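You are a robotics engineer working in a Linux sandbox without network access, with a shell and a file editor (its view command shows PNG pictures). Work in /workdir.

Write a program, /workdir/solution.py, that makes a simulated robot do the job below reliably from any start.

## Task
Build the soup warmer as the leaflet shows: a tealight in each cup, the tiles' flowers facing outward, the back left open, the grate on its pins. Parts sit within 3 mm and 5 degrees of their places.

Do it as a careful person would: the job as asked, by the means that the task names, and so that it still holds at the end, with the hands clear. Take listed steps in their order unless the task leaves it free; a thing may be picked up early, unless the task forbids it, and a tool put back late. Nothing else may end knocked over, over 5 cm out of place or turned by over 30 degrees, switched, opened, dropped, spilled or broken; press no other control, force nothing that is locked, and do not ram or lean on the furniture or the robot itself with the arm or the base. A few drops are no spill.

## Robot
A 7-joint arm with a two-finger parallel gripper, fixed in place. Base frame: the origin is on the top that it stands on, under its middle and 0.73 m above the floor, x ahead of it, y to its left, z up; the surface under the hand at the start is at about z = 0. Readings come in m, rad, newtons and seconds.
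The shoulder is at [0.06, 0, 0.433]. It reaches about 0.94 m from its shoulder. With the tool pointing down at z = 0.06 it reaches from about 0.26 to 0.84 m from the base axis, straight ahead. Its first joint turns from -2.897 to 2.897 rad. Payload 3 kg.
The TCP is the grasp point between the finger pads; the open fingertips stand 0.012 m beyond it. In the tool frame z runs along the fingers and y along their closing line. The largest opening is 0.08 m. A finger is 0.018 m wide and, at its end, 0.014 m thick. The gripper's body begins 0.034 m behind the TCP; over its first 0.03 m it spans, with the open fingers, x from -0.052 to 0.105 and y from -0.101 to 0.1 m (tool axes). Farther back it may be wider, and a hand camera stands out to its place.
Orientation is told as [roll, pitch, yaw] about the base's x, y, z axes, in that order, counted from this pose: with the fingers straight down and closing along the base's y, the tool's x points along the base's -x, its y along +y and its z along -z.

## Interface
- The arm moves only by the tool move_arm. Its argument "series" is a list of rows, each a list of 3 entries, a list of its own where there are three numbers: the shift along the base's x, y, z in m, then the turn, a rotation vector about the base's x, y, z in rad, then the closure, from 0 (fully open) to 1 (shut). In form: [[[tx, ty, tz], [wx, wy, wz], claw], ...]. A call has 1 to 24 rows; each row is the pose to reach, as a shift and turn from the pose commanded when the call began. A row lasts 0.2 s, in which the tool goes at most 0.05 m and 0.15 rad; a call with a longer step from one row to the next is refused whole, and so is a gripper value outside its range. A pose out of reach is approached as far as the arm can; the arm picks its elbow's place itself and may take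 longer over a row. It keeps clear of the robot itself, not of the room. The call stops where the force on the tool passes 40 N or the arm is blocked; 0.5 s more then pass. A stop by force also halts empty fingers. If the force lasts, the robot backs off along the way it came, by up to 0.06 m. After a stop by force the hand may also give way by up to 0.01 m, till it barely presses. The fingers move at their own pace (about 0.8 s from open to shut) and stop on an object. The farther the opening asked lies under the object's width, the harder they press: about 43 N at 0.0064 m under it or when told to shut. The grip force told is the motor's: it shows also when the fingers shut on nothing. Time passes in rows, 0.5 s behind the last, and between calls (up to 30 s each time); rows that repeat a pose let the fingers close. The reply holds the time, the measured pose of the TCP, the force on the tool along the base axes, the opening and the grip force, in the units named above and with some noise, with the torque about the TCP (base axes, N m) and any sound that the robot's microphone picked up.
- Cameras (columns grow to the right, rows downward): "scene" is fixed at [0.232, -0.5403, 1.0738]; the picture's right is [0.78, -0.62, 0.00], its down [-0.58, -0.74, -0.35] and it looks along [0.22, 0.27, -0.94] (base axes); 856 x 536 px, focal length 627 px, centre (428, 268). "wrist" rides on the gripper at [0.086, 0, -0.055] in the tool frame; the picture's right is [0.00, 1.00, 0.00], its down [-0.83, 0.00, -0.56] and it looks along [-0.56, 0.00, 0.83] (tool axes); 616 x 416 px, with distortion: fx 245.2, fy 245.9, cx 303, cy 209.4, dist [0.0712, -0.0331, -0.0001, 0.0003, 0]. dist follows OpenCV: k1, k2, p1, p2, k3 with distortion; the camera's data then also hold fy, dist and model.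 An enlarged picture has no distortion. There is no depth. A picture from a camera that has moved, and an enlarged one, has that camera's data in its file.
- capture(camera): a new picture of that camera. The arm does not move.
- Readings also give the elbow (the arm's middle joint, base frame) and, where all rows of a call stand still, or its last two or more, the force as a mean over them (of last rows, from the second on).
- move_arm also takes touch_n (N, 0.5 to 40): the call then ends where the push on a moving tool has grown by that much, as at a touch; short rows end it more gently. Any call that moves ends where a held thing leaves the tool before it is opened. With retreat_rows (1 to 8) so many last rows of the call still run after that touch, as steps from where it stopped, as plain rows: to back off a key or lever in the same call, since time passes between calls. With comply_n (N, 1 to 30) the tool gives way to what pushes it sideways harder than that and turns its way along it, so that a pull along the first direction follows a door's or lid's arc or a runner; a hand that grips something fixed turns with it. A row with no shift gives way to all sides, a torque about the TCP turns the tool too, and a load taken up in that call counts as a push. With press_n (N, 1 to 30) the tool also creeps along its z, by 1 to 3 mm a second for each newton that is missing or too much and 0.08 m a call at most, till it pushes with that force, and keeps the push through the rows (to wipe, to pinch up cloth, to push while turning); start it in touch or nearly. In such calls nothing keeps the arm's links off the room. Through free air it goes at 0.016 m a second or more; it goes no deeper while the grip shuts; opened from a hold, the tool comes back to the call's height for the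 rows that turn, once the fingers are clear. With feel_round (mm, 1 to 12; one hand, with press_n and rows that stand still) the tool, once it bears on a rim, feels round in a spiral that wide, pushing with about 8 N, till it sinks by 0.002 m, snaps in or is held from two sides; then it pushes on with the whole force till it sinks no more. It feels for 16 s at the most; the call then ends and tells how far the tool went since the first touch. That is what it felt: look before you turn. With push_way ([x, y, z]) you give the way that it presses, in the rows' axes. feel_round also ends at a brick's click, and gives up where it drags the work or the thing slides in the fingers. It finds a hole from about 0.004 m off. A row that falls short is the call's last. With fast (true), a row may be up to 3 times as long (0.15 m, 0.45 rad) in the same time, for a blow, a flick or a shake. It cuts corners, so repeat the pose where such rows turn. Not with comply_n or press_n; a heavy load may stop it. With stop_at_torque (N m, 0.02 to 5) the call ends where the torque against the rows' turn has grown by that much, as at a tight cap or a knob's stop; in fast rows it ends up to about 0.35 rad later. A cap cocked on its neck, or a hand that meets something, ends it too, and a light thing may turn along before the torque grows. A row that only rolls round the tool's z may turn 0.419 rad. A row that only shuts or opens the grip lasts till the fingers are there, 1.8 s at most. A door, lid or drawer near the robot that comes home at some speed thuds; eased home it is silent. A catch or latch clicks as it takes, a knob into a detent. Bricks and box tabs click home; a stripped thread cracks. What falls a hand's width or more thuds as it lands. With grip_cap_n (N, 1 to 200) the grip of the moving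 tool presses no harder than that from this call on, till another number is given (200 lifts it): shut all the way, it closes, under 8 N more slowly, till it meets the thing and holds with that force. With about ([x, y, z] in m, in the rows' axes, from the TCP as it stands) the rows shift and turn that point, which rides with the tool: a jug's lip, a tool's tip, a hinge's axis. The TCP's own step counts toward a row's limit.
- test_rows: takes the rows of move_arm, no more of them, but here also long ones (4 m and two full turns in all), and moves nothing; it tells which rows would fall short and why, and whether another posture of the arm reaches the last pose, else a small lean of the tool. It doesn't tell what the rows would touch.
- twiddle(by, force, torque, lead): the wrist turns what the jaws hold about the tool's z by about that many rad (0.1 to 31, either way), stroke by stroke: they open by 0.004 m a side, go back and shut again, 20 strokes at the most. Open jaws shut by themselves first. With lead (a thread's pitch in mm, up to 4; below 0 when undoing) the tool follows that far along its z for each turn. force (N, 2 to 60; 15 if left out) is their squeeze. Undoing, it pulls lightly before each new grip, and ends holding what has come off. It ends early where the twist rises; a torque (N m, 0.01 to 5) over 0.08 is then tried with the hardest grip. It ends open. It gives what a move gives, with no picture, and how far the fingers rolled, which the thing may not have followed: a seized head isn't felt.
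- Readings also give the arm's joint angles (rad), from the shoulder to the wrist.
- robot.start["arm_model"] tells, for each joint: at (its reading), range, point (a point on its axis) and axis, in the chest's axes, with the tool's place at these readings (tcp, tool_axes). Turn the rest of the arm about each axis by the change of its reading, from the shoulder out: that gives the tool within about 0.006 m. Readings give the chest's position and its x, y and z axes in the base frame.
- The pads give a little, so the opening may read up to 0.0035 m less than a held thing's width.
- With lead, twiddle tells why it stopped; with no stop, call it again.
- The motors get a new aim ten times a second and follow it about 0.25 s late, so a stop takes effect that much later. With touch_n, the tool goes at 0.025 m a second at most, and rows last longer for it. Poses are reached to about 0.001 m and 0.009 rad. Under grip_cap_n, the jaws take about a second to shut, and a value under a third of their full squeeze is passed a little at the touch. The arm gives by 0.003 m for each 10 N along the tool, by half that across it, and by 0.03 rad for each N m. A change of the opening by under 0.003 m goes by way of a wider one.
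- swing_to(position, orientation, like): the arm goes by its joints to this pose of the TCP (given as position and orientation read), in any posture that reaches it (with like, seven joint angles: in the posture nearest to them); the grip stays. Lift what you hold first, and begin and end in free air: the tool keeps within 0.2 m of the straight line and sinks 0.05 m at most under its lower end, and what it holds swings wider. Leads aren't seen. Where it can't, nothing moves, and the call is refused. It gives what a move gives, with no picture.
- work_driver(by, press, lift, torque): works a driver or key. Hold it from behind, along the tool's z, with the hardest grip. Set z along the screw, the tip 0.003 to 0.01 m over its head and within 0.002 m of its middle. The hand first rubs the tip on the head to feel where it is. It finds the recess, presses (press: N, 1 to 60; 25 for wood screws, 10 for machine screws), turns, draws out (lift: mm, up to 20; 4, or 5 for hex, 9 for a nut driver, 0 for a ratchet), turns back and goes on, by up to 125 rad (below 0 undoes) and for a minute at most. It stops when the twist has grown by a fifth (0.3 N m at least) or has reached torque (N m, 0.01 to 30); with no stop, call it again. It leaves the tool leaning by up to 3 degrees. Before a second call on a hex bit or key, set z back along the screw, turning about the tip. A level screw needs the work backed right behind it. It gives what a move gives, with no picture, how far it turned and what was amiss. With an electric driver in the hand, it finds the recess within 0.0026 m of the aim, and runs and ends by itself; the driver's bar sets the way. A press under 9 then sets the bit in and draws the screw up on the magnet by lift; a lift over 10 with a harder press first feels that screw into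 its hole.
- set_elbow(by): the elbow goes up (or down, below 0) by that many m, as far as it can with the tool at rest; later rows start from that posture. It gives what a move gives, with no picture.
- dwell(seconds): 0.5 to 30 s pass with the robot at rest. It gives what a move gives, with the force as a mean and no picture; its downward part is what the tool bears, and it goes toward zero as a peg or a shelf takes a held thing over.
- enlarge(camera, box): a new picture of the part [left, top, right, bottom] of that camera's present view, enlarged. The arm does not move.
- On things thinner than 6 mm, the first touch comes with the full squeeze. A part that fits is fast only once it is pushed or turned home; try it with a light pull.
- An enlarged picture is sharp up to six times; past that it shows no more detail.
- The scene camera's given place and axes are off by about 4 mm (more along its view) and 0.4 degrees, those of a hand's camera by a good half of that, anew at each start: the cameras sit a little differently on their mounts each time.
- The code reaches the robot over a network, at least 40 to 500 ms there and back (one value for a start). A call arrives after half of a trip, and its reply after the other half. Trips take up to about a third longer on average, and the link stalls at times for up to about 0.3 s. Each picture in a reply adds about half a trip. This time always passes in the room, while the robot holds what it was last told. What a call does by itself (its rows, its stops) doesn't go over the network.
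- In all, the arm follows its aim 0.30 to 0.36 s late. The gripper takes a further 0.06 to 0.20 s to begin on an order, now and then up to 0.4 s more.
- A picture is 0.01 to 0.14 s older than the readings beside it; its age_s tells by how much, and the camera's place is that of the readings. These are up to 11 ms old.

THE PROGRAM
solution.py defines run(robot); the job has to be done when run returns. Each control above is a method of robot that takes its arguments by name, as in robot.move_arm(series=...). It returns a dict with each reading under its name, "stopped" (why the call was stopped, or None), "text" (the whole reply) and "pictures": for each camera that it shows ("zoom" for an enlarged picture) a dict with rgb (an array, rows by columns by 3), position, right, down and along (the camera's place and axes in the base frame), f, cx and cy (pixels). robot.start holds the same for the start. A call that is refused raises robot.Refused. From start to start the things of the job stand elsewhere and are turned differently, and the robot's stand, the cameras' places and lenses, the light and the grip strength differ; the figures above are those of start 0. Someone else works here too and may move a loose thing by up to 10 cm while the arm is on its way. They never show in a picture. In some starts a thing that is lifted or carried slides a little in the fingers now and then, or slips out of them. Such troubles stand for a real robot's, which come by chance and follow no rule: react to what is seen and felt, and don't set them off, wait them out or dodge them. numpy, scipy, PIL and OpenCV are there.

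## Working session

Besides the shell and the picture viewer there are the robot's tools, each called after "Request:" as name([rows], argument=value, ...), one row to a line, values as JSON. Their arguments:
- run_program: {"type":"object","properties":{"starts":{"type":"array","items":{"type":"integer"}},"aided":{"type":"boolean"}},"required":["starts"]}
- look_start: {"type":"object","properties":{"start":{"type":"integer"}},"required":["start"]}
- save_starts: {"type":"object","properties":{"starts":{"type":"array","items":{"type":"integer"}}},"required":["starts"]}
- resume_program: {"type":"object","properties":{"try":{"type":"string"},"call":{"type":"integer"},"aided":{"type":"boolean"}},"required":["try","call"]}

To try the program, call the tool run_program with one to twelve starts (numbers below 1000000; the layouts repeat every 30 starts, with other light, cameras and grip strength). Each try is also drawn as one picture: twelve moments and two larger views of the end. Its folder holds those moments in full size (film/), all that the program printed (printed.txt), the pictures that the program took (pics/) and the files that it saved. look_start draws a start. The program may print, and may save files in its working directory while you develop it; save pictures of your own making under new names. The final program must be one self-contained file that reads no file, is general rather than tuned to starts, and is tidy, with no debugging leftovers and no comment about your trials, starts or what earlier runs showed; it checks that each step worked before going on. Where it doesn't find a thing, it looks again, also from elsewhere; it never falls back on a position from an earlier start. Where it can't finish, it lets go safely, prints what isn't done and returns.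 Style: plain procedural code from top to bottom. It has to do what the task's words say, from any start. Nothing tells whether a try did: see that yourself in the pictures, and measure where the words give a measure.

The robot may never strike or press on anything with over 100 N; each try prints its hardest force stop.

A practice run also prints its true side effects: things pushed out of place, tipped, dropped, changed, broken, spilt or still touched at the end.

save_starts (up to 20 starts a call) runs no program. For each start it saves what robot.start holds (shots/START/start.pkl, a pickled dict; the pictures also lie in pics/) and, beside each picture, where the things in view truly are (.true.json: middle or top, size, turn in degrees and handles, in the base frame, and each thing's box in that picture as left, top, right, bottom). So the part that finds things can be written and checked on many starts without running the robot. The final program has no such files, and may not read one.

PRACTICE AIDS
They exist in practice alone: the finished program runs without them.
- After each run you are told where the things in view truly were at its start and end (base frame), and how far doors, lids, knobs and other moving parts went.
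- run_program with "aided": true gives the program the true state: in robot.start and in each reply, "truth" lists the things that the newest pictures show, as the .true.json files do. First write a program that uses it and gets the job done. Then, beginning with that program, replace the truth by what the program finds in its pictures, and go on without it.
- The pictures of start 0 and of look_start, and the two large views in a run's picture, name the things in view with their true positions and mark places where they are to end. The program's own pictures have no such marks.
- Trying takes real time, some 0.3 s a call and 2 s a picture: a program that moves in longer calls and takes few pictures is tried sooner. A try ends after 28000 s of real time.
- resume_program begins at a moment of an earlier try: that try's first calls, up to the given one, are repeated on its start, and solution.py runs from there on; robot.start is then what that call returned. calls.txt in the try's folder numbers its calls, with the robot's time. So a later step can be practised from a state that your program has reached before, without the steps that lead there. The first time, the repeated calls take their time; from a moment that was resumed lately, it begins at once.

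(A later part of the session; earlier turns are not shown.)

```bash
cd /workdir && cat src/1_geometry.py src/2_vision.py
```

```text
"""Builds the soup warmer: cups, tealights, posts, tiles, grate, in the leaflet's order.

Parts are found by their colours in the hand camera's pictures and measured by fitting their
edges. Each is looked at again before it is gripped, in the fingers before it is put in, and in
its place afterwards. Lengths are in metres, and poses are 4 x 4 matrices. A part's frame is at its
middle; the hand's frame is at the TCP, with z toward the wrist and x away from the camera.
"""
import cv2
import numpy as np
from scipy import ndimage
from scipy.spatial.transform import Rotation

MM = 0.001
DEG = np.pi / 180
world = {}


# ---------------------------------------------------------------- poses

def frame(place=(0, 0, 0), yaw=0.0, pitch=0.0, roll=0.0):
    pose = np.eye(4)
    pose[:3, :3] = Rotation.from_euler("xyz", [roll, pitch, yaw]).as_matrix()
    pose[:3, 3] = place
    return pose


def nudge(step):
    """The pose made of a shift and a rotation vector."""
    pose = np.eye(4)
    pose[:3, :3] = Rotation.from_rotvec(step[3:6]).as_matrix()
    pose[:3, 3] = step[:3]
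    return pose


def shifted(pose, x=0.0, y=0.0, z=0.0):
    moved = pose.copy()
    moved[..., :3, 3] += (x, y, z)
    return moved


def turned(pose, turn):
    """A pose turned on the spot by a rotation vector in the base axes."""
    moved = pose.copy()
    moved[:3, :3] = Rotation.from_rotvec(turn).as_matrix() @ pose[:3, :3]
    return moved


def difference(target, pose):
    """The shift and the rotation vector, in the base axes, that lead from pose to target."""
    turn = Rotation.from_matrix(target[:3, :3] @ pose[:3, :3].T).as_rotvec()
    return target[:3, 3] - pose[:3, 3], turn


def apply(pose, points):
    return np.asarray(points) @ pose[:3, :3].T + pose[:3, 3]


def heading(pose):
    return np.arctan2(-pose[..., 0, 1], pose[..., 1, 1])


def tilt(pose):
    return np.arccos(np.clip(pose[..., 2, 2], -1, 1))


def apart(first, second):
    return np.linalg.norm(first[:3, 3] - second[:3, 3])


def askew(first, second):
    return np.linalg.norm(difference(first, second)[1])


def unit(vectors):
    return vectors / (np.linalg.norm(vectors, axis=-1, keepdims=True) + 1e-12)


inv = np.linalg.inv


# ---------------------------------------------------------------- shapes (given in mm)

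def box(x, y, z):
    """A solid: its middle, its half sizes and whether it is round."""
    spans = np.array([x, y, z], float) * MM
    return spans.mean(1), np.abs(spans[:, 1] - spans[:, 0]) / 2, False


def cylinder(radius, z):
    return box((-radius, radius), (-radius, radius), z)[:2] + (True,)


def ring(count):
    angles = np.arange(count) * 2 * np.pi / count
    return np.c_[np.cos(angles), np.sin(angles), np.zeros(count)]


def corners(solid):
    middle, half, is_round = solid
    plan = ring(16) if is_round else np.array([[1, 1, 0], [-1, 1, 0], [-1, -1, 0], [1, -1, 0]])
    return middle + half * np.vstack([plan + [0, 0, 1], plan - [0, 0, 1]])


def within(solids, points):
    inside = np.zeros(len(points), bool)
    for middle, half, is_round in solids:
        local = np.abs(points - middle) / half
        inside |= (local < 1).all(1) & (not is_round or np.hypot(local[:, 0], local[:, 1]) < 1)
    return inside


def edge_samples(points, tangents, first, second, bevel):
    """Rows of point, tangent, the normals of the two faces that meet there, and edge radius."""
    columns = np.broadcast_arrays(points, tangents, first, second)
    return np.c_[np.hstack(columns), np.full(len(points), bevel * MM)]


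def circle_edges(middle, radius, count, up=1, side=1, bevel=0.0):
    """The rim of a round body (side 1), or a line on a flat face (side 0)."""
    out, face = ring(count), np.array([0.0, 0.0, up])
    return edge_samples((np.array(middle) + radius * out) * MM, np.cross(face, out), face,
                        out if side else face, bevel)


def rectangle_edges(middle, half, spacing):
    """The outline of a rectangle on a face that looks up."""
    points = corners((np.array(middle) * MM, np.array([*half, 0]) * MM, False))[:4]
    lines = []
    for start, end in zip(points, np.roll(points, 1, 0)):
        count = max(2, round(np.linalg.norm(end - start) / MM / spacing))
        along = (np.arange(count)[:, None] + 1) / (count + 1)
        lines.append(edge_samples(start + along * (end - start), unit(end - start),
                                  [0, 0, 1], [0, 0, 1], 0))
    return np.vstack(lines)


def box_edges(solids, spacing, bevel):
    """The outer edges of a body made of boxes."""
    lines, axes = [], np.eye(3)
    for middle, half, _ in solids:
        for axis in range(3):
            count = max(3, round(2 * half[axis] / MM / spacing))
            along = (2 * (np.arange(count)[:, None] + 1) / (count + 1) - 1) * axes[axis]
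            for first in (axes[axis - 1], -axes[axis - 1]):
                for second in (axes[axis - 2], -axes[axis - 2]):
                    points = middle + half * (along + first + second)
                    seam = within(solids, points + 0.1 * MM * (first - second))
                    seam |= within(solids, points + 0.1 * MM * (second - first))
                    lines.append(edge_samples(points, axes[axis], first, second, bevel)[~seam])
    return np.vstack(lines)


def posed_edges(pose, edges):
    directions = edges[:, 3:12].reshape(-1, 3) @ pose[:3, :3].T
    return np.c_[apply(pose, edges[:, :3]), directions.reshape(-1, 9), edges[:, 12]]


SIGNS = [(-1, -1), (1, -1), (1, 1), (-1, 1)]
SOCKETS = [(65 * x, 65 * y) for x, y in SIGNS]
RECESSES = [(-28, 0), (28, 0)]
LABEL = (0, -75.6, 11.2)
FLOWERS = [(-31, 9), (0, 13), (31, 9)]
TILE_FACE = frame((0, -2 * MM, 0), roll=90 * DEG)

BASE = [box((-82.5, 82.5), (-82.5, 82.5), (-11, 11))]
CUP = [cylinder(22.2, (-9, 9))]
TEALIGHT = [cylinder(19, (-8, 8))]
POST = [box((2.5 * x, 10 * x), (2.5 * y, 10 * y), (-25.5, 28.5)) for x, y in SIGNS] + [
    box((-5, 5), (-5, 5), (-25.5, 28.5)), box((-7, 7), (-7, 7), (-35.3, -25.5)),
    cylinder(3.5, (28.5, 36.5))]
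TILE = [box((-59.5, 59.5), (-2, 2), (-25, 25))]
GRATE = [box(x, (-57, 57), (-4.5, 4.5)) for x in ((-74, -57), (-36, -28), (-4, 4), (28, 36), (57, 74))] + [
    box((-74, 74), (57 * side, 74 * side), (-4.5, 4.5)) for side in (-1, 1)]

# For each kind: its solids, half size, edges, colour, the patches that show this colour, how many
# turns about its z look alike, and how many the kit holds.
KINDS = {
    "base": dict(
        solids=BASE, half=(82.5, 82.5, 11), colour="slate", alike=4, count=1,
        patches=[corners(BASE[0])[:4]],
        edges=np.vstack([box_edges(BASE, 7, 0.7), rectangle_edges(LABEL, (25.2, 4.6), 5)]
                        + [rectangle_edges((x, y, 10.8), (7.4, 7.4), 3) for x, y in SOCKETS])),
    "cup": dict(
        solids=CUP, half=(22.2, 22.2, 9), colour="gold", alike=24, count=2,
        patches=[corners(CUP[0])],
        edges=np.vstack([circle_edges((0, 0, 9), 22.2, 60, bevel=0.4),
                         circle_edges((0, 0, -9), 22.2, 60, up=-1, bevel=0.8)])),
    "tealight": dict(
        solids=TEALIGHT, half=(19, 19, 8), colour="white", alike=24, count=2,
        patches=[corners(TEALIGHT[0])[:16]],
        edges=np.vstack([circle_edges((0, 0, 8), 19, 60, bevel=0.3),
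                         circle_edges((0, 0, -8), 19, 40, up=-1, bevel=0.8)])),
    "post": dict(
        solids=POST, half=(10, 10, 36.5), colour="copper", alike=4, count=4,
        patches=[corners(solid) for solid in POST],
        edges=box_edges(POST[:-1], 2.5, 0.3)),
    "tile": dict(
        solids=TILE, half=(59.5, 2, 25), colour="pink", alike=1, count=3,
        patches=[apply(TILE_FACE, (ring(12) * radius + [x, 0, 0]) * MM) for x, radius in FLOWERS],
        edges=np.vstack([box_edges(TILE, 2.5, 0.3)] + [
            posed_edges(TILE_FACE, circle_edges((x, 0, 0), 0.33 * radius, 12, side=0))
            for x, radius in FLOWERS])),
    "grate": dict(
        solids=GRATE, half=(74, 74, 4.5), colour="black", alike=2, count=1,
        patches=[corners(solid) for solid in GRATE],
        edges=box_edges(GRATE, 5, 0.3)),
}
ROUND = ("cup", "tealight")

# Where the parts belong, in the frame of the base and in the leaflet's order.
SLOTS = {
    "cup": [frame((x * MM, y * MM, 15.5 * MM)) for x, y in RECESSES],
    "tealight": [frame((x * MM, y * MM, 24 * MM)) for x, y in RECESSES],
    "post": [frame((x * MM, y * MM, 36.5 * MM)) for x, y in SOCKETS],
    "tile": [frame(yaw=yaw * DEG) @ frame((0, -65 * MM, 36 * MM)) for yaw in (0, 90, -90)],
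    "grate": [frame((0, 0, 69.5 * MM))],
}


def extent(kind, margin=0.0):
    return corners((0, np.array(KINDS[kind]["half"]) * MM + margin, kind in ROUND))


def alike(kind, pose):
    count = KINDS[kind]["alike"]
    return [pose @ frame(yaw=k * 2 * np.pi / count) for k in range(count)]


def height_under(kind, pose):
    """How far a part reaches below its middle."""
    half, up = np.array(KINDS[kind]["half"]) * MM, np.abs(pose[2, :3])
    if kind in ROUND:
        return half[0] * np.hypot(up[0], up[1]) + half[2] * up[2]
    return half @ up


def finger_solids(gap):
    inner = gap / MM / 2
    return [box((-width, width), (side * inner, side * (inner + thickness)), z)
            for side in (-1, 1)
            for width, thickness, z in ((9, 14.5, (-12, 6)), (10, 21, (6, 20)), (11, 27, (20, 36)))]


HAND = [box((-19, 19), (-103, 103), (34, 44)), box((-24, 24), (-103, 103), (44, 60)),
        box((-32, 32), (-103, 103), (60, 105)), box((30, 54), (-24, 24), (45, 88)),
        box((-105, -75), (-20, 20), (48, 66)), box((-113, -30), (-20, 20), (64, 98)),
        cylinder(48, (105, 200))]
PLINTH = box((-195, 153), (-136, 216), (0, 101))
ROBOT = [box((-195, 153), (-136, 216), (68, 101)), box((-70, 160), (-100, 100), (101, 330))]


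# ---------------------------------------------------------------- pictures

def given_camera(picture):
    pose = np.eye(4)
    pose[:3] = np.array([picture[key] for key in ("right", "down", "along", "position")]).T
    pose[:3, :3] = Rotation.from_matrix(pose[:3, :3]).as_matrix()
    return pose


def learn_lens(picture):
    world["lens"] = dict(f=picture["f"], centre=np.array([picture["cx"], picture["cy"]]),
                         size=np.array(picture["rgb"].shape[1::-1]),
                         hand_in_camera=inv(given_camera(picture)) @ world["hand"])


def make_view(picture):
    """A picture without distortion, with its camera's pose and the pixels that show the table."""
    rgb, f, centre = picture["rgb"], picture["f"], np.array([picture["cx"], picture["cy"]]) - 0.5
    covered = np.zeros(rgb.shape[:2], np.uint8)
    if "dist" in picture:
        lens = np.array([[f, 0, centre[0]], [0, picture["fy"], centre[1]], [0, 0, 1]])
        plain = np.array([[f, 0, centre[0]], [0, f, centre[1]], [0, 0, 1]])
        maps = cv2.initUndistortRectifyMap(lens, np.array(picture["dist"], float), None, plain,
                                           rgb.shape[1::-1], cv2.CV_32FC1)
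        rgb = cv2.remap(rgb, *maps, cv2.INTER_CUBIC, borderMode=cv2.BORDER_REPLICATE)
        covered = cv2.remap(covered, *maps, cv2.INTER_NEAREST, borderValue=1)
    given = given_camera(picture)
    lab = cv2.cvtColor(rgb.astype(np.float32) / 255, cv2.COLOR_RGB2Lab)
    logs = np.log(cv2.GaussianBlur(rgb.astype(np.float32), (0, 0), 0.7) + 6)
    view = dict(given=given, f=f, centre=centre, size=np.array(rgb.shape[1::-1]), gap=world["gap"],
                hand=given @ world["lens"]["hand_in_camera"], lab=cv2.GaussianBlur(lab, (0, 0), 0.8),
                tones=np.dstack([-np.diff(logs, axis=2), logs.mean(2)]))
    for solid in ROBOT:
        paint_solid(covered, view, np.eye(4), solid)
    view["inside"] = cv2.dilate(covered, np.ones((5, 5), np.uint8)) == 0
    for solid in finger_solids(view["gap"]) + HAND[:2]:
        paint_solid(covered, view, view["hand"], solid)
    if world["held"]:
        for solid in KINDS[world["held"]["kind"]]["solids"]:
            paint_solid(covered, view, world["held"]["pose"], solid)
    view["open"] = cv2.dilate(covered, np.ones((7, 7), np.uint8)) == 0
    return view


def camera_of(view):
    return view["given"] @ world["mount"]


def project(view, points, camera=None):
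    camera = camera_of(view) if camera is None else camera
    local = (np.asarray(points) - camera[:3, 3]) @ camera[:3, :3]
    return view["centre"] + view["f"] * local[..., :2] / np.maximum(local[..., 2:], MM)


def pixels_per_metre(view, point):
    camera = camera_of(view)
    return view["f"] / max((point - camera[:3, 3]) @ camera[:3, 2], MM)


def paint(image, points, value):
    hull = cv2.convexHull(np.round(np.clip(points, -1e4, 1e4) * 16).astype(np.int32))
    cv2.fillConvexPoly(image, hull, value, cv2.LINE_8, 4)


def paint_solid(image, view, pose, solid):
    """Paints what a solid covers in a picture; what lies behind the camera is cut off."""
    camera, points = camera_of(view), apply(pose, corners(solid))
    depth = (points - camera[:3, 3]) @ camera[:3, 2] - 20 * MM
    front, back = depth > 0, depth <= 0
    if front.any():
        share = depth[front, None] / (depth[front, None] - depth[back])
        cuts = points[front, None] + share[..., None] * (points[back] - points[front, None])
        paint(image, project(view, np.vstack([points[front], cuts.reshape(-1, 3)])), 1)


def sample(image, pixels):
    """The image's values at these pixels (rows by columns by 2), 0 outside it."""
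    pixels = np.clip(pixels, -1e4, 1e4).astype(np.float32)
    return cv2.remap(image.astype(np.float32, copy=False), pixels, None, cv2.INTER_LINEAR)


def shows(view, colour):
    """Where a picture shows a colour. Colours are told by how they differ from the table's."""
    red, yellow, light = np.moveaxis(view["tones"] - world["wood"], 2, 0)
    rules = {
        "wood": lambda: (np.abs(red) < 0.06) & (np.abs(yellow) < 0.11),
        "foreign": lambda: ~rules["wood"]() & ~rules["blue"](),
        "blue": lambda: (red < -0.225) & (yellow < -0.25) & (light > -1.2),
        "slate": lambda: (np.abs(red + 0.18) < 0.045) & (np.abs(yellow + 0.33) < 0.07) & (light > -1.1),
        "white": lambda: (np.abs(red + 0.12) < 0.055) & (np.abs(yellow + 0.21) < 0.07) & (light > -0.4),
        "black": lambda: (light < -0.95) & (yellow < -0.12) & (red < 0.05),
        "copper": lambda: (red - 0.45 * yellow > 0.13) & (yellow > -0.15) & (red > 0.1),
        "gold": lambda: (yellow - 1.6 * red > 0.22) & (yellow > -0.1),
        "pink": lambda: (red > 0.08) & (yellow < -0.25),
    }
    return rules[colour]() & view["open"]


# ---------------------------------------------------------------- the map of the table

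CELL = 2 * MM
MAP_CORNER = np.array([-0.25, -0.85])
MAP_POINTS = MAP_CORNER + CELL * np.dstack(np.meshgrid(np.arange(700), np.arange(850)))


def cells(points):
    return (np.asarray(points)[..., :2] - MAP_CORNER) / CELL


def lookup(grid, points):
    index = np.rint(cells(points)).astype(int)
    return grid[np.clip(index[..., 1], 0, grid.shape[0] - 1), np.clip(index[..., 0], 0, grid.shape[1] - 1)]
< truncated lines 364-472 >
...= posed_edges(pose, model["edges"])
    points, tangents, first, second, bevel = np.split(edges, [3, 6, 9, 12], axis=1)
    sight = unit(eye - points)
    facing = np.c_[(first * sight).sum(1), (second * sight).sum(1)]
    flat = (first * second).sum(1) > 0.5
    outline = (facing.min(1) < 0.03) | flat
    across = unit(np.cross(tangents, sight))
    across *= np.sign((across * (first + second)).sum(1))[:, None]
    shown = points + bevel * (np.where(outline[:, None], across, unit(first + second)) - first - second)
    pixels = project(view, shown)
    keep = (facing.max(1) > np.where(flat, 0.3, 0.02)) & ((pixels > 6) & (pixels < view["size"] - 7)).all(1)
    keep &= (np.abs((tangents * sight).sum(1)) < 0.95) & (sample(view["inside"], pixels[None])[0] > 0.99)
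    if part["kind"] in ("base", "grate", "cup"):
        keep &= outline
    probe = points + 0.4 * MM * (first + second)
    keep &= ~hidden(probe, eye, pose, model["solids"])
    keep &= ~hidden(probe + 0.5 * MM * sight, eye, view["hand"], finger_solids(view["gap"] + MM) + HAND[:1])
    for other in world["parts"]:
        if other is not part and apart(other["pose"], pose) < 0.2:
            keep &= ~hidden(probe, eye, other["pose"], KINDS[other["kind"]]["solids"])
    back = inv(pose)
    return apply(back, shown[keep]), tangents[keep] @ back[:3, :3].T, outline[keep]


def match_edges(view, points, tangents, reach):
    """For each sample the clearest edge within reach across it: its pixel, normal and strength."""
    pixels = project(view, points)
    along = unit(project(view, points + 0.1 * MM * tangents) - pixels)
    normal = along[:, ::-1] * [-1, 1]
    steps = np.arange(-np.ceil(reach) - 1, np.ceil(reach) + 1.1, 0.5)
    line = pixels[:, None] + steps[:, None] * normal[:, None]
    profile = sum(sample(view["lab"], line + k * along[:, None]) for k in (-1.5, 0, 1.5)) / 3
    slope = np.linalg.norm((profile[:, 2:] - profile[:, :-2]) * [1, 1.6, 1.6], axis=2)
    before, here, after = slope[:, :-2], slope[:, 1:-1], slope[:, 2:]
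    peaks = np.where((here >= before) & (here >= after), here, 0)
    best = np.argmax(peaks * np.exp(-(steps[2:-2] / reach) ** 2), axis=1)
    before, here, after, strength = (a[np.arange(len(best)), best] for a in (before, here, after, peaks))
    offset = steps[2:-2][best] + 0.25 * np.clip((before - after) / (before - 2 * here + after - 1e-9), -1, 1)
    return pixels + offset[:, None] * normal, normal, strength


def fit(part, views, pose, sigma, reach=3 * MM, pivot=None):
    """Moves a pose until the part's edges meet those in the pictures.

    sigma tells how far it may be off, along and about the axes of pivot; with six more entries the
    camera's mount is fitted too. Gives the pose and the share of its outline that is seen there.
    """
    pivot = frame(pose[:3, 3]) if pivot is None else pivot
    local, mount, sigma = inv(pivot) @ pose, world["mount"], np.array(sigma)
    step, share = np.zeros(len(sigma)), 0.0

    def current(step):
        return pivot @ nudge(step) @ local, mount @ nudge(step[6:]) if len(step) > 6 else mount

    def misses(step):
        pose, seat = current(step)
        return np.concatenate([((project(view, apply(pose, points), view["given"] @ seat) - pixels) * normal).sum(1)
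                               for view, points, pixels, normal, *_ in matches])

    for stage, shrink in enumerate((1, 1, 0.6, 0.35, 0.2, 0.1, 0.1)):
        pose, world["mount"] = current(step)
        if stage in (0, 2, 5):
            edges = [visible_edges(part, pose, view) for view in views]
        matches = []
        for view, (points, tangents, outline) in zip(views, edges):
            if len(points):
                scale = pixels_per_metre(view, pose[:3, 3])
                span = max(2.0, shrink * reach * scale, 0.5 * MM * scale)
                pixels, normal, strength = match_edges(view, apply(pose, points), tangents @ pose[:3, :3].T, span)
                worth = 40 / max(len(points), 50) / (0.7 ** 2 + (0.2 * MM * scale) ** 2)
                trust = worth * np.clip(strength / 3 - 0.2, 0, 1) * np.where(outline, 1, 0.3)
                matches.append((view, points, pixels, normal, strength, outline, trust,
                                np.full(len(points), span)))
        if not matches:
            break
        strength, outline, trust, span = map(np.concatenate, list(zip(*matches))[4:])
        miss = misses(step)
        slopes = np.array([misses(step + 1e-5 * axis) - miss for axis in np.eye(len(step))]).T / 1e-5
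        change = np.zeros(len(step))
        for _ in range(5):
            weight = trust / (1 + ((miss + slopes @ change) / (0.25 * span)) ** 2)
            normal_matrix = slopes.T @ (weight[:, None] * slopes) + np.diag(sigma ** -2.0)
            change = -np.linalg.solve(normal_matrix, slopes.T @ (weight * miss) + step / sigma ** 2)
        step = step + change
        good = (np.abs(miss + slopes @ change) < 0.5 * span) & (strength > 1.5)
        share = good[outline].sum() / max(outline.sum(), 25)
    pose, world["mount"] = current(step)
    return pose, share


def colour_share(part, views, pose, colours=None):
    """The share of a part's place in the pictures that shows its colour, or nan if out of sight."""
    kind, found, total, whole = part["kind"], 0, 0, 0
    for view in views:
        eye, place = camera_of(view)[:3, 3], np.zeros(view["open"].shape, np.uint8)
        pixels = project(view, apply(pose, np.vstack(KINDS[kind]["patches"])))
        if ((pixels > 0) & (pixels < view["size"])).all(1).mean() < 0.5 or not draw_patches(place, kind, pose, view):
            continue
        whole += place.sum()
        for other in world["parts"]:
            nearer = np.linalg.norm(other["pose"][:3, 3] - eye) < np.linalg.norm(pose[:3, 3] - eye)
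            if nearer and other is not part and other["kind"] in ("post", "tile") and apart(other["pose"], pose) > 15 * MM:
                paint(place, project(view, apply(other["pose"], extent(other["kind"]))), 0)
        place = view["open"] & (place > 0)
        found += np.any([shows(view, colour) for colour in colours or [KINDS[kind]["colour"]]], axis=0)[place].sum()
        total += place.sum()
    return found / total if total > 0.3 * whole else np.nan


def draw_patches(image, kind, pose, view, scale=1.0, corner=0.0):
    """Paints the part's coloured patches; a tile has them on one side only."""
    if kind == "tile" and unit(pose[:3, 3] - camera_of(view)[:3, 3]) @ pose[:3, 1] < 0.15:
        return False
    for patch in KINDS[kind]["patches"]:
        paint(image, (project(view, apply(pose, patch)) - corner) * scale, 1)
    return True


def resting_poses(kind):
    """The ways a part may rest, with its middle over the origin."""
    turn = {"cup": 1, "tealight": 1}.get(kind, 360 // KINDS[kind]["alike"])
    poses = [frame(yaw=yaw * DEG) for yaw in range(0, turn, 10)]
    if kind == "post":
        poses += [frame(yaw=yaw * DEG, pitch=90 * DEG) for yaw in range(0, 360, 10)]
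    lift = 8 * MM if kind == "grate" else 0
    return [shifted(pose, z=height_under(kind, pose) + lift) for pose in poses]


def ground_height(kind, place):
    """The height of the table, the mat or the base, whichever a part at this place lies on."""
    for part in parts_of("base") if kind != "base" else ():
        if within(BASE, apply(inv(part["pose"]), [[*place[:2], 11 * MM]]))[0]:
            return 22 * MM
    return lookup(world["ground"], place)


def match_colour(kind, views, near, radius):
    """Poses within a radius of a place whose patches cover the part's colour, the best first."""
    ground = np.array([near[0], near[1], ground_height(kind, near)])
    size = max(KINDS[kind]["half"]) * MM
    grain = max(size / 30, 1.2 * MM)
    shifts = np.arange(-radius, radius + grain, grain)
    shifts = np.dstack([*np.meshgrid(shifts, shifts), np.zeros((len(shifts), len(shifts)))])
    poses = [shifted(pose, *ground) for pose in resting_poses(kind)]
    scores = np.zeros((len(poses), *shifts.shape[:2]))
    half, wide = int(1.6 * size / grain), int((1.6 * size + 1.6 * radius) / grain)
    for view in views:
        evidence = (2.0 * shows(view, KINDS[kind]["colour"]) - view["open"]).astype(np.float32)
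        scale = 1 / (grain * pixels_per_metre(view, ground))
        anchor = project(view, ground + [0, 0, 20 * MM])
        offsets = np.dstack(np.meshgrid(*[np.arange(-wide, wide + 1)] * 2))
        window = sample(evidence, anchor + offsets / scale)
        if window.max() <= 0:
            continue
        for pose, score in zip(poses, scores):
            template = np.zeros((2 * half + 1,) * 2, np.float32)
            if draw_patches(template, kind, pose, view, scale, anchor - half / scale):
                moves = (project(view, pose[:3, 3] + shifts) - project(view, pose[:3, 3])) * scale
                score += sample(cv2.matchTemplate(window, template, cv2.TM_CCORR), moves + wide - half)
    scores[:, np.linalg.norm(shifts, axis=2) > radius] = 0
    best = scores.reshape(len(poses), -1)
    return [shifted(poses[k], *shifts.reshape(-1, 3)[best[k].argmax()])
            for k in np.argsort(-best.max(1)) if best[k].max() > 0.7 * max(best.max(), 1)]


def locate(part, views, near, radius):
    """Finds a resting part near a place. Gives its pose, or None."""
    kind, results = part["kind"], []
    guesses = match_colour(kind, views, near, radius)[:1]
    if guesses:
        guesses = match_colour(kind, views, guesses[0][:3, 3], 8 * MM)[:2]
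    if guesses and kind == "post" and tilt(guesses[0]) > 1:
        guesses.append(guesses[0] @ frame(pitch=np.pi))
    if guesses and kind == "base":
        guesses = [label_in_front(part, views, fit_resting(part, views, guesses[0], 8 * MM)[0])]
    elif kind != "base" and parts_of("base"):
        guesses += [pose for pose in seats(kind).values() if np.linalg.norm(pose[:2, 3] - near[:2]) < radius]
    for guess in guesses:
        pose, share = fit_resting(part, views, guess)
        if share > (0.25 if kind == "base" else 0.55) and colour_share(part, views, pose) > 0.45:
            results.append((share, pose))
    return max(results, key=lambda result: result[0])[1] if results else None


def fit_resting(part, views, pose, reach=4 * MM):
    """Fits a part that rests on something; a round one may lean on the edge of a mat."""
    kind, several = part["kind"], len(views) > 1
    uneven = np.ptp(lookup(world["ground"], pose[:3, 3] + 28 * MM * ring(12))) > 0
    lean = 0.05 * DEG if kind == "base" else 4 * DEG if kind in ROUND and uneven else 0.5 * DEG
    rise = 0.05 * MM if kind == "base" else 2 * MM if several else 0.7 * MM
    return fit(part, views, pose, [reach, reach, rise, lean, lean, 1e-4 if kind in ROUND else 6 * DEG], reach)


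def label_in_front(part, views, pose):
    """The base's pose, turned by right angles so that its front is where the label shows."""
    label = np.array([[[x, LABEL[1] + y, LABEL[2]] for x in range(-24, 25, 4)] for y in (-3, 0, 3)]) * MM
    poses = alike("base", pose)
    scores = [sum(sample(shows(view, "gold"), project(view, apply(pose, label))).sum() for view in views)
              - askew(pose, part.get("pose", pose)) for pose in poses]
    return poses[np.argmax(scores)]


# ---------------------------------------------------------------- the list of parts

def parts_of(kind):
    return [part for part in world["parts"] if part["kind"] == kind]


def loose(kind):
    return [part for part in parts_of(kind) if part["slot"] is None and part is not world["held"]]


def missing(kind):
    return KINDS[kind]["count"] - len(parts_of(kind))


def base():
    return parts_of("base")[0]


def seats(kind):
    """The poses of the places that are still free for a kind, by their numbers."""
    taken = [part["slot"] for part in parts_of(kind)]
    return {slot: base()["pose"] @ pose for slot, pose in enumerate(SLOTS[kind]) if slot not in taken}


def take_seat(part):
    """Counts a part as built in if it was measured in a free place. Tells whether it was."""
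    for slot, seat in seats(part["kind"]).items():
        skew = min(askew(part["pose"], pose) for pose in alike(part["kind"], seat))
        if apart(part["pose"], seat) < 2.5 * MM and (tilt(part["pose"]) if part["kind"] in ROUND else skew) < 4.5 * DEG:
            part.update(slot=slot, pose=seat)
    return part["slot"] is not None


def lose(part):
    """Strikes a part off the list, and notes where to look for it."""
    world["parts"] = [other for other in world["parts"] if other is not part]
    world["lost"].append(part)


def unexplained(kind, views):
    """A map of how likely a part of this kind, other than the known ones, lies in each cell."""
    masks = []
    for view in views:
        known = np.zeros(view["open"].shape, np.uint8)
        for part in world["parts"]:
            if kind == "tile":
                if part["kind"] == "tile":
                    draw_patches(known, kind, part["pose"], view)
            elif part["kind"] in (kind, "tile", "grate"):
                for solid in KINDS[part["kind"]]["solids"]:
                    paint_solid(known, view, part["pose"], solid)
            elif part["kind"] == "base" and kind == "cup":
                paint_solid(known, view, part["pose"], box((-42, 42), (-84, -70), (-11, 11)))
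        masks.append(shows(view, KINDS[kind]["colour"]) & (cv2.dilate(known, np.ones((5, 5), np.uint8)) == 0))
    height = {"tile": 33, "base": 22, "grate": 24, "tealight": 21}.get(kind, 15) * MM
    blur = {"base": 36, "grate": 36, "cup": 12, "tealight": 10}.get(kind, 6) * MM
    marked, seen = votes(views, masks, height)
    likely = marked / (seen + 0.3) * (3 if kind == "tile" else 1) * (world["tall"] == 0)
    likely[(MAP_POINTS[..., 0] < -0.1) | (np.linalg.norm(MAP_POINTS, axis=2) > 0.98)] = 0
    paint(likely, cells(corners(PLINTH) * [0.9, 1.12, 1]), 0)
    return cv2.GaussianBlur(likely, (0, 0), blur / CELL)


def discover(kind, views):
    """Adds the missing parts of a kind that the pictures show. Gives the places that stay in doubt."""
    size, doubts = 14 * MM if kind == "tile" else max(KINDS[kind]["half"][0], 18) * MM, []
    likely, tried = None, np.zeros(MAP_POINTS.shape[:2], np.uint8)
    while views and missing(kind) and len(doubts) < 4:
        likely = (unexplained(kind, views) if likely is None else likely) * (1 - tried)
        if likely.max() < 0.15:
            break
        near = MAP_POINTS[np.unravel_index(likely.argmax(), likely.shape)]
        paint(tried, cells(near + 1.6 * size * ring(12)[:, :2]), 1)
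        part = dict(kind=kind, slot=None, failures=0)
        part["pose"] = locate(part, views, near, max(size, 36 * MM))
        if part["pose"] is None or any(apart(part["pose"], other["pose"]) < 15 * MM for other in parts_of(kind)):
            doubts.append(near)
        else:
            world["parts"].append(part)
            likely = None
            if kind != "base":
                take_seat(part)
    return doubts
```

```bash
cd /workdir && sed -n 108,230p src/2_vision.py; cat src/3_arm.py
```

```text
def cells(points):
    return (np.asarray(points)[..., :2] - MAP_CORNER) / CELL


def lookup(grid, points):
    index = np.rint(cells(points)).astype(int)
    return grid[np.clip(index[..., 1], 0, grid.shape[0] - 1), np.clip(index[..., 0], 0, grid.shape[1] - 1)]


def disc(radius):
    size = 2 * round(radius / CELL) + 1
    return cv2.getStructuringElement(cv2.MORPH_ELLIPSE, (size, size))


def map_to_picture(view, height):
    """The homography from the cells of the map, at a height, to a picture's pixels."""
    lens = np.array([[view["f"], 0, view["centre"][0]], [0, view["f"], view["centre"][1]], [0, 0, 1]])
    plane = np.array([[CELL, 0, MAP_CORNER[0]], [0, CELL, MAP_CORNER[1]], [0, 0, height], [0, 0, 1]])
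    return lens @ inv(camera_of(view))[:3] @ plane


def votes(views, masks, height):
    """For each cell of the map at a height: how many pictures mark it, and how many see it."""
    total = 0
    for view, mask in zip(views, masks):
        total += cv2.warpPerspective(np.dstack([mask, view["open"]]).astype(np.float32),
                                     map_to_picture(view, height), MAP_POINTS.shape[1::-1],
                                     flags=cv2.INTER_LINEAR | cv2.WARP_INVERSE_MAP)
    return total[..., 0], total[..., 1]


def cover_tall_things(view):
    """Leaves out of a picture what may be the leaflet with its drawings, or lies off the table."""
    for height in np.arange(20 * MM, min(0.28, camera_of(view)[2, 3] - 20 * MM), 30 * MM):
        view["open"] &= cv2.warpPerspective(world["tall"], map_to_picture(view, height), tuple(view["size"])) <= height
    return view


def learn_wood(views):
    """The table's colour: the commonest warm one within the arm's reach."""
    ahead = MAP_POINTS[::5, ::5]
    ahead = ahead[(ahead[..., 0] > 0.2) & (np.linalg.norm(ahead, axis=2) < 0.8)]
    ahead = np.c_[ahead, np.zeros(len(ahead))][None]
    tones = np.vstack([sample(view["tones"], project(view, ahead))[sample(view["open"], project(view, ahead)) == 1]
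                       for view in views])
    warmth = tones[:, 0] + tones[:, 1]
    wood = np.median(tones[warmth > np.percentile(warmth, 70)], axis=0)
    for _ in range(4):
        wood = np.median(tones[np.abs(tones[:, :2] - wood[:2]).max(1) < 0.05], axis=0)
    world["wood"] = wood


def most(views, colours, height, radius):
    """The cells where most pictures show one of these colours, but for specks under a radius."""
    masks = [np.any([shows(view, colour) for colour in colours], axis=0) for view in views]
    marked, seen = votes(views, masks, height)
    return cv2.morphologyEx((marked > 0.5 * seen + 0.1).astype(np.uint8), cv2.MORPH_OPEN, disc(radius))


def outlines(grid):
    return sorted(cv2.findContours(grid, cv2.RETR_EXTERNAL, cv2.CHAIN_APPROX_SIMPLE)[0], key=cv2.contourArea)[::-1]


def map_mats(views):
    blue, mats = most(views, ["blue"], 8 * MM, 2 * MM), np.zeros(MAP_POINTS.shape[:2], np.uint8)
    near_blue = cv2.dilate(blue, disc(30 * MM)) & most(views, ["blue", "black"], 8 * MM, 0)
    joined = cv2.morphologyEx(blue | near_blue, cv2.MORPH_OPEN, disc(6 * MM))
    for outline in outlines(cv2.morphologyEx(joined, cv2.MORPH_CLOSE, disc(8 * MM)))[:2]:
        if cv2.contourArea(cv2.convexHull(outline)) * CELL ** 2 > 0.02:
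            paint(mats, cv2.boxPoints(cv2.minAreaRect(outline)), 1)
    world["ground"] = mats * np.float32(8 * MM)


def map_holders(views):
    """The low wooden holders on the mats."""
    wood = most(views, ["wood"], 19 * MM, 0) & cv2.erode((world["ground"] > 0).astype(np.uint8), disc(8 * MM))
    world["holders"] = cv2.dilate(wood, disc(2 * MM)) * np.float32(21 * MM)


def map_tall_things(views):
    """All that lies off the table, and whatever large thing stands on it, is kept clear of."""
    table = most(views, ["wood"], 0, 12 * MM) | (world["ground"] > 0)
    for part in parts_of("base"):
        paint(table, cells(apply(part["pose"], 1.3 * corners(BASE[0]))), 1)
    paint(table, cells(1.15 * corners(PLINTH)), 1)
    top = np.zeros_like(table)
    paint(top, outlines(cv2.morphologyEx(table, cv2.MORPH_CLOSE, disc(10 * MM)))[0][:, 0], 1)
    other = (1 - top) | ((1 - table) & most(views, ["foreign"], 0, 0))
    tall = cv2.morphologyEx(cv2.morphologyEx(other, cv2.MORPH_CLOSE, disc(4 * MM)), cv2.MORPH_OPEN, disc(50 * MM))
    world["tall"] = (cv2.dilate(tall, disc(22 * MM)) & other) * np.float32(0.28)


# ---------------------------------------------------------------- fitting a part to pictures

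def hidden(points, eye, pose, solids):
    """Which points have one of these solids between them and the eye."""
    back = inv(pose)
    points, eye = apply(back, points), apply(back, eye)
    ray = eye - points + 1e-9
    covered = np.zeros(len(points), bool)
    for middle, half, is_round in solids:
        start = points - middle
        low, high = (-half - start) / ray, (half - start) / ray
        near, far = np.minimum(low, high).max(1), np.maximum(low, high).min(1)
        if is_round:
            a, b = (ray[:, :2] ** 2).sum(1), (ray[:, :2] * start[:, :2]).sum(1)
            root = np.sqrt(np.maximum(b * b - a * ((start[:, :2] ** 2).sum(1) - half[0] ** 2), 0))
            near, far = np.maximum(near, (-b - root) / a), np.minimum(far, (root - b) / a)
        covered |= (near < far) & (far > 0) & (near < 1)
    return covered


def visible_edges(part, pose, view):
    """The edge samples that a picture should show: points and tangents, and which are outlines."""
    model, eye = KINDS[part["kind"]], camera_of(view)[:3, 3]
    edges = posed_edges(pose, model["edges"])
    points, tangents, first, second, bevel = np.split(edges, [3, 6, 9, 12], axis=1)
    sight = unit(eye - points)
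    facing = np.c_[(first * sight).sum(1), (second * sight).sum(1)]
    flat = (first * second).sum(1) > 0.5
    outline = (facing.min(1) < 0.03) | flat
    across = unit(np.cross(tangents, sight))
    across *= np.sign((across * (first + second)).sum(1))[:, None]


# ---------------------------------------------------------------- the arm

def learn_arm(start):
    model, chest = start["arm_model"], np.array(start["chest position"])
    hand = frame(chest + model["tcp"])
    hand[:3, :3] = np.array(model["tool_axes"]).T * [-1, 1, -1]
    world["arm"] = dict(at=np.array(model["at"]), range=np.array(model["range"]), hand=hand,
                        axes=np.array(model["axis"]), points=chest + model["point"])


def arm_chain(joints):
    """For rows of joint angles: the hand's poses, and the joints' axes and places."""
    arm = world["arm"]
    pose, axes, points = np.tile(np.eye(4), (len(joints), 1, 1)), [], []
    for angles, axis, point in zip((joints - arm["at"]).T, arm["axes"], arm["points"]):
        axes.append(pose[:, :3, :3] @ axis)
        points.append(pose[:, :3, :3] @ point + pose[:, :3, 3])
        turn = np.tile(np.eye(4), (len(joints), 1, 1))
        turn[:, :3, :3] = Rotation.from_rotvec(np.outer(angles, axis)).as_matrix()
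        turn[:, :3, 3] = point - turn[:, :3, :3] @ point
        pose = pose @ turn
    return pose @ arm["hand"], np.stack(axes, 1), np.stack(points, 1)


def polar(poses):
    """Bearing and distance from the shoulder, and the hand's twist against that bearing."""
    offset = poses[..., :2, 3] - world["arm"]["points"][0, :2]
    bearing = np.arctan2(offset[..., 1], offset[..., 0])
    middle = -world["arm"]["range"][6].mean()
    twist = (heading(poses) - bearing - middle + np.pi) % (2 * np.pi) - np.pi + middle
    return bearing, np.linalg.norm(offset, axis=-1), twist


def postures(poses):
    """Joint angles for hand poses, and how near the arm is to its limits (inf: out of reach)."""
    low, high = world["arm"]["range"].T
    bearing, _, twist = polar(poses)
    joints = np.tile([0, 0.4, 0, 2.0, 0, 0.7, 0], (len(poses), 1))
    joints[:, 0], joints[:, 6] = bearing, -twist
    for count in range(36):
        hands, axes, points = arm_chain(joints)
        turn = Rotation.from_matrix(poses[:, :3, :3] @ hands[:, :3, :3].transpose(0, 2, 1)).as_rotvec()
        miss = np.c_[poses[:, :3, 3] - hands[:, :3, 3], 0.3 * turn]
        slopes = np.dstack([np.cross(axes, hands[:, None, :3, 3] - points), 0.3 * axes])
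        drift = -0.1 * joints * [0, 0, 1, 0, 1, 0, 0] * (count < 24)
        rest = miss - (slopes * drift[..., None]).sum(1)
        damped = slopes.transpose(0, 2, 1) @ slopes + 4e-4 * np.eye(6)
        step = (slopes @ np.linalg.solve(damped, rest[..., None]))[..., 0] + drift
        step /= np.maximum(1, np.abs(step).max(1, keepdims=True) / 0.4)
        joints = np.clip(joints + step, low + [0, 0, 0, 0.4, 0, 0, 0], high)
    spare = np.minimum(joints - low - [0, 0, 0, 0.4, 0, 0, 0], high - joints)
    strain = (np.maximum(0.4 - spare, 0) ** 2).sum(1) * 12 + 0.1 * joints[:, 4] ** 2
    reached = (np.linalg.norm(miss, axis=1) < MM) & (spare.min(1) > 0.02)
    return joints, np.where(reached, strain, np.inf)


def note(reply):
    """Takes in the readings of a reply."""
    world["hand"] = frame(reply["position"], *reply["orientation"][::-1])
    world["gap"] = reply["finger_gap"]
    if world["held"]:
        world["held"]["pose"] = world["hand"] @ world["hold"]
    return reply


def rows_to(poses):
    """The rows that lead through these poses; their turns go on smoothly past half a circle."""
    rows, last = [], np.zeros(3)
    for pose in poses:
        shift, turn = difference(pose, world["hand"])
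        last = min(turn, turn - 2 * np.pi * unit(turn), key=lambda option: np.linalg.norm(option - last))
        rows.append([shift.tolist(), last.tolist(), world["claw"]])
    return rows


def follow(waypoints, stride=42 * MM, settle=2, **options):
    """Moves the hand through poses in short rows. Tells whether it got to the last one."""
    poses, last = [], world["hand"]
    for waypoint in waypoints:
        shift, turn = difference(waypoint, last)
        count = int(max(np.linalg.norm(shift) / stride, np.linalg.norm(turn) / 0.125)) + 1
        for share in np.arange(1, count + 1) / count:
            poses.append(shifted(turned(last, share * turn), *share * shift))
        last = waypoint
    while poses:
        batch, poses = poses[:24 - settle], poses[24 - settle:]
        series = rows_to(batch + batch[-1:] * (0 if poses else settle))
        stopped = note(world["robot"].move_arm(series=series, **options))["stopped"]
        if stopped or apart(world["hand"], batch[-1]) > 5 * MM or askew(world["hand"], batch[-1]) > 0.02 + DEG:
            return False
    return True


def ask_gap(width):
    """Sets the opening of the fingers for the moves to come."""
    world["claw"] = float(np.clip(1 - width / 0.08, 0, 1))


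def in_reach(waypoints):
    """Asks the robot whether the hand can go through these poses."""
    series = rows_to([waypoints[k] for k in np.unique(np.linspace(0, len(waypoints) - 1, 24).round().astype(int))])
    return "would fall short" not in world["robot"].test_rows(series=series)


# ---------------------------------------------------------------- keeping clear

def surface_points(solids, spacing):
    points = []
    for middle, half, is_round in solids:
        counts = np.ceil(2 * half / spacing).astype(int) + 1
        grid = np.stack(np.meshgrid(*[np.linspace(-1, 1, count) for count in counts]), -1).reshape(-1, 3)
        grid = grid[np.abs(grid).max(1) > 0.999]
        if is_round:
            grid[:, :2] /= np.maximum(1, np.linalg.norm(grid[:, :2], axis=1, keepdims=True))
        points.append(middle + half * grid)
    return np.vstack(points)


def height_map(without=None):
    """The height of what stands on the table, but for one part."""
    heights = np.zeros_like(world["ground"])
    bodies = [corners(PLINTH)] + [apply(part["pose"], corners(solid)) for part in world["parts"]
                                  if part is not without for solid in KINDS[part["kind"]]["solids"]]
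    for body in sorted(bodies, key=lambda body: body[:, 2].max()):
        paint(heights, cells(body), float(body[:, 2].max()))
    return np.maximum.reduce([heights, world["ground"], world["holders"], world["tall"]])


def headroom(heights, poses, points):
    """For each pose, how far the lowest of these points is above the map."""
    placed = points @ poses[:, :3, :3].transpose(0, 2, 1) + poses[:, None, :3, 3]
    return (placed[..., 2] - lookup(heights, placed)).min(1)


def crowding(heights, poses, gap):
    """How close the hand comes to things at these poses (inf: it would touch them)."""
    fingers, body = surface_points(finger_solids(gap), 7 * MM), surface_points(HAND, 14 * MM)
    cost = np.zeros(len(poses))
    for margin, penalty in ((2, np.inf), (4, 2.0), (8, 0.6), (16, 0.15)):
        live = np.isfinite(cost)
        close = headroom(cv2.dilate(heights, disc(margin * MM)), poses[live], fingers) < 0.8 * MM
        close |= headroom(cv2.dilate(heights, disc((margin + 4) * MM)), poses[live], body) < (2 + margin / 2) * MM
        cost[live] += np.where(close, penalty, 0)
    return cost


def pose_costs(heights, poses, gap):
    """How awkward these hand poses are for the arm and for what stands around (inf: impossible)."""
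    cost = crowding(heights, poses, gap) + 2 * tilt(poses) ** 2
    live = np.isfinite(cost)
    if live.any():
        joints, strain = postures(poses[live])
        elbow, wrist = arm_chain(joints)[2][:, [3, 5]].transpose(1, 0, 2)
        links = np.stack([wrist + (elbow - wrist) * share for share in (0, 0.2, 0.4, 0.6)], 1)
        room = (links[..., 2] - lookup(cv2.dilate(heights, np.ones((55, 55), np.uint8)), links)).min(1)
        cost[live] += np.where(room > 70 * MM, strain, np.inf)
    return cost


def route(start, goal, load=None, hold=None):
    """Waypoints that lead up from start, across above everything on the way, and down to goal."""
    ends = np.array([start, goal])
    _, radius, twist = polar(ends)
    level = Rotation.from_rotvec(np.outer(-heading(ends), [0, 0, 1])).as_matrix() @ ends[:, :3, :3]
    pitch, roll = np.arctan2(-level[:, 2, 0], level[:, 2, 2]), np.arcsin(level[:, 2, 1])
    count = int(max(apart(start, goal) / (18 * MM), abs(twist[1] - twist[0]) / 0.055,
                    np.linalg.norm(difference(goal, start)[1]) / 0.055)) // 2 * 2 + 3
    poses = np.linspace(start, goal, count)
    bearing, distance, _ = polar(poses)
    outward = np.maximum(min(0.3, *radius) - distance, 0)
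    poses[:, :2, 3] += outward[:, None] * np.c_[np.cos(bearing), np.sin(bearing)]
    angles = np.c_[np.linspace(*pitch, count), np.linspace(*roll, count), bearing + np.linspace(*twist, count)]
    poses[:, :3, :3] = Rotation.from_euler("yxz", angles).as_matrix()
    points = surface_points(finger_solids(0.08) + HAND, 20 * MM)
    if load:
        points = np.vstack([points, apply(hold, surface_points(KINDS[load["kind"]]["solids"], 20 * MM))])
    heights = np.maximum(cv2.dilate(height_map(load), disc(20 * MM)), 85 * MM)
    needed = poses[:, 2, 3] - headroom(heights, poses, points) + (22 if load else 12) * MM
    level = np.minimum(np.maximum.accumulate(needed), np.maximum.accumulate(needed[::-1])[::-1])
    poses[:, 2, 3] = ndimage.maximum_filter1d(np.maximum(level, poses[:, 2, 3]), 5 if needed.max() > 0.25 else 1)
    return [shifted(start, z=z * MM) for z in (3, 12) if start[2, 3] + 20 * MM < poses[0, 2, 3]] + [*poses[::2], goal]


def travel(goal):
    """Goes to a pose above the table. Tells whether the hand is there."""
    return follow(route(world["hand"], goal, world["held"], world["hold"]))


# ---------------------------------------------------------------- looking

def look():
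    return cover_tall_things(make_view(world["robot"].capture(camera="wrist")["pictures"]["wrist"]))


def look_closely(points):
    """An enlarged picture of the part of the view that holds these points."""
    lens = world["lens"]
    pixels = project(lens, points, world["hand"] @ inv(lens["hand_in_camera"]) @ world["mount"])
    low, high = np.clip(pixels.min(0), 0, lens["size"]), np.clip(pixels.max(0), 0, lens["size"])
    size = lens["size"] * np.clip(((high - low + 24) / lens["size"]).max(), 1 / 6, 0.95)
    corner = np.clip((low + high - size) / 2, 0, lens["size"] - size)
    area = [int(value) for value in (*corner, *(corner + size))]
    return make_view(world["robot"].enlarge(camera="wrist", box=area)["pictures"]["zoom"])


def viewpoint(target, bearing, slope, distance):
    """The hand's pose that sets the camera a distance from a target, looking down at a slope."""
    sight = frame(yaw=bearing, pitch=slope)[:3, 0]
    hand = frame(yaw=bearing, pitch=slope - 62 * DEG)
    eye = inv(world["lens"]["hand_in_camera"])[:3, 3]
    return shifted(hand, *(target - distance * sight - hand[:3, :3] @ eye))


def look_from(target, bearing, slope, distance):
    """Goes to the easiest of the viewpoints near the one asked for. Tells whether it got there."""
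    changes = [(turn, tip, more) for turn in (0, -15, 15, -30, 30) for tip in (0, -12, 12) for more in (0, 0.04)]
    poses = np.array([viewpoint(target, bearing + turn * DEG, slope + tip * DEG, distance + more)
                      for turn, tip, more in changes])
    heights = np.maximum(height_map(world["held"]), 90 * MM)
    cost = pose_costs(heights, poses, 0.08) + np.abs(changes) @ [0.02, 0.04, 10]
    for best in np.argsort(cost)[:3]:
        if np.isfinite(cost[best]) and in_reach(route(world["hand"], poses[best])):
            return travel(poses[best])
    return False
```

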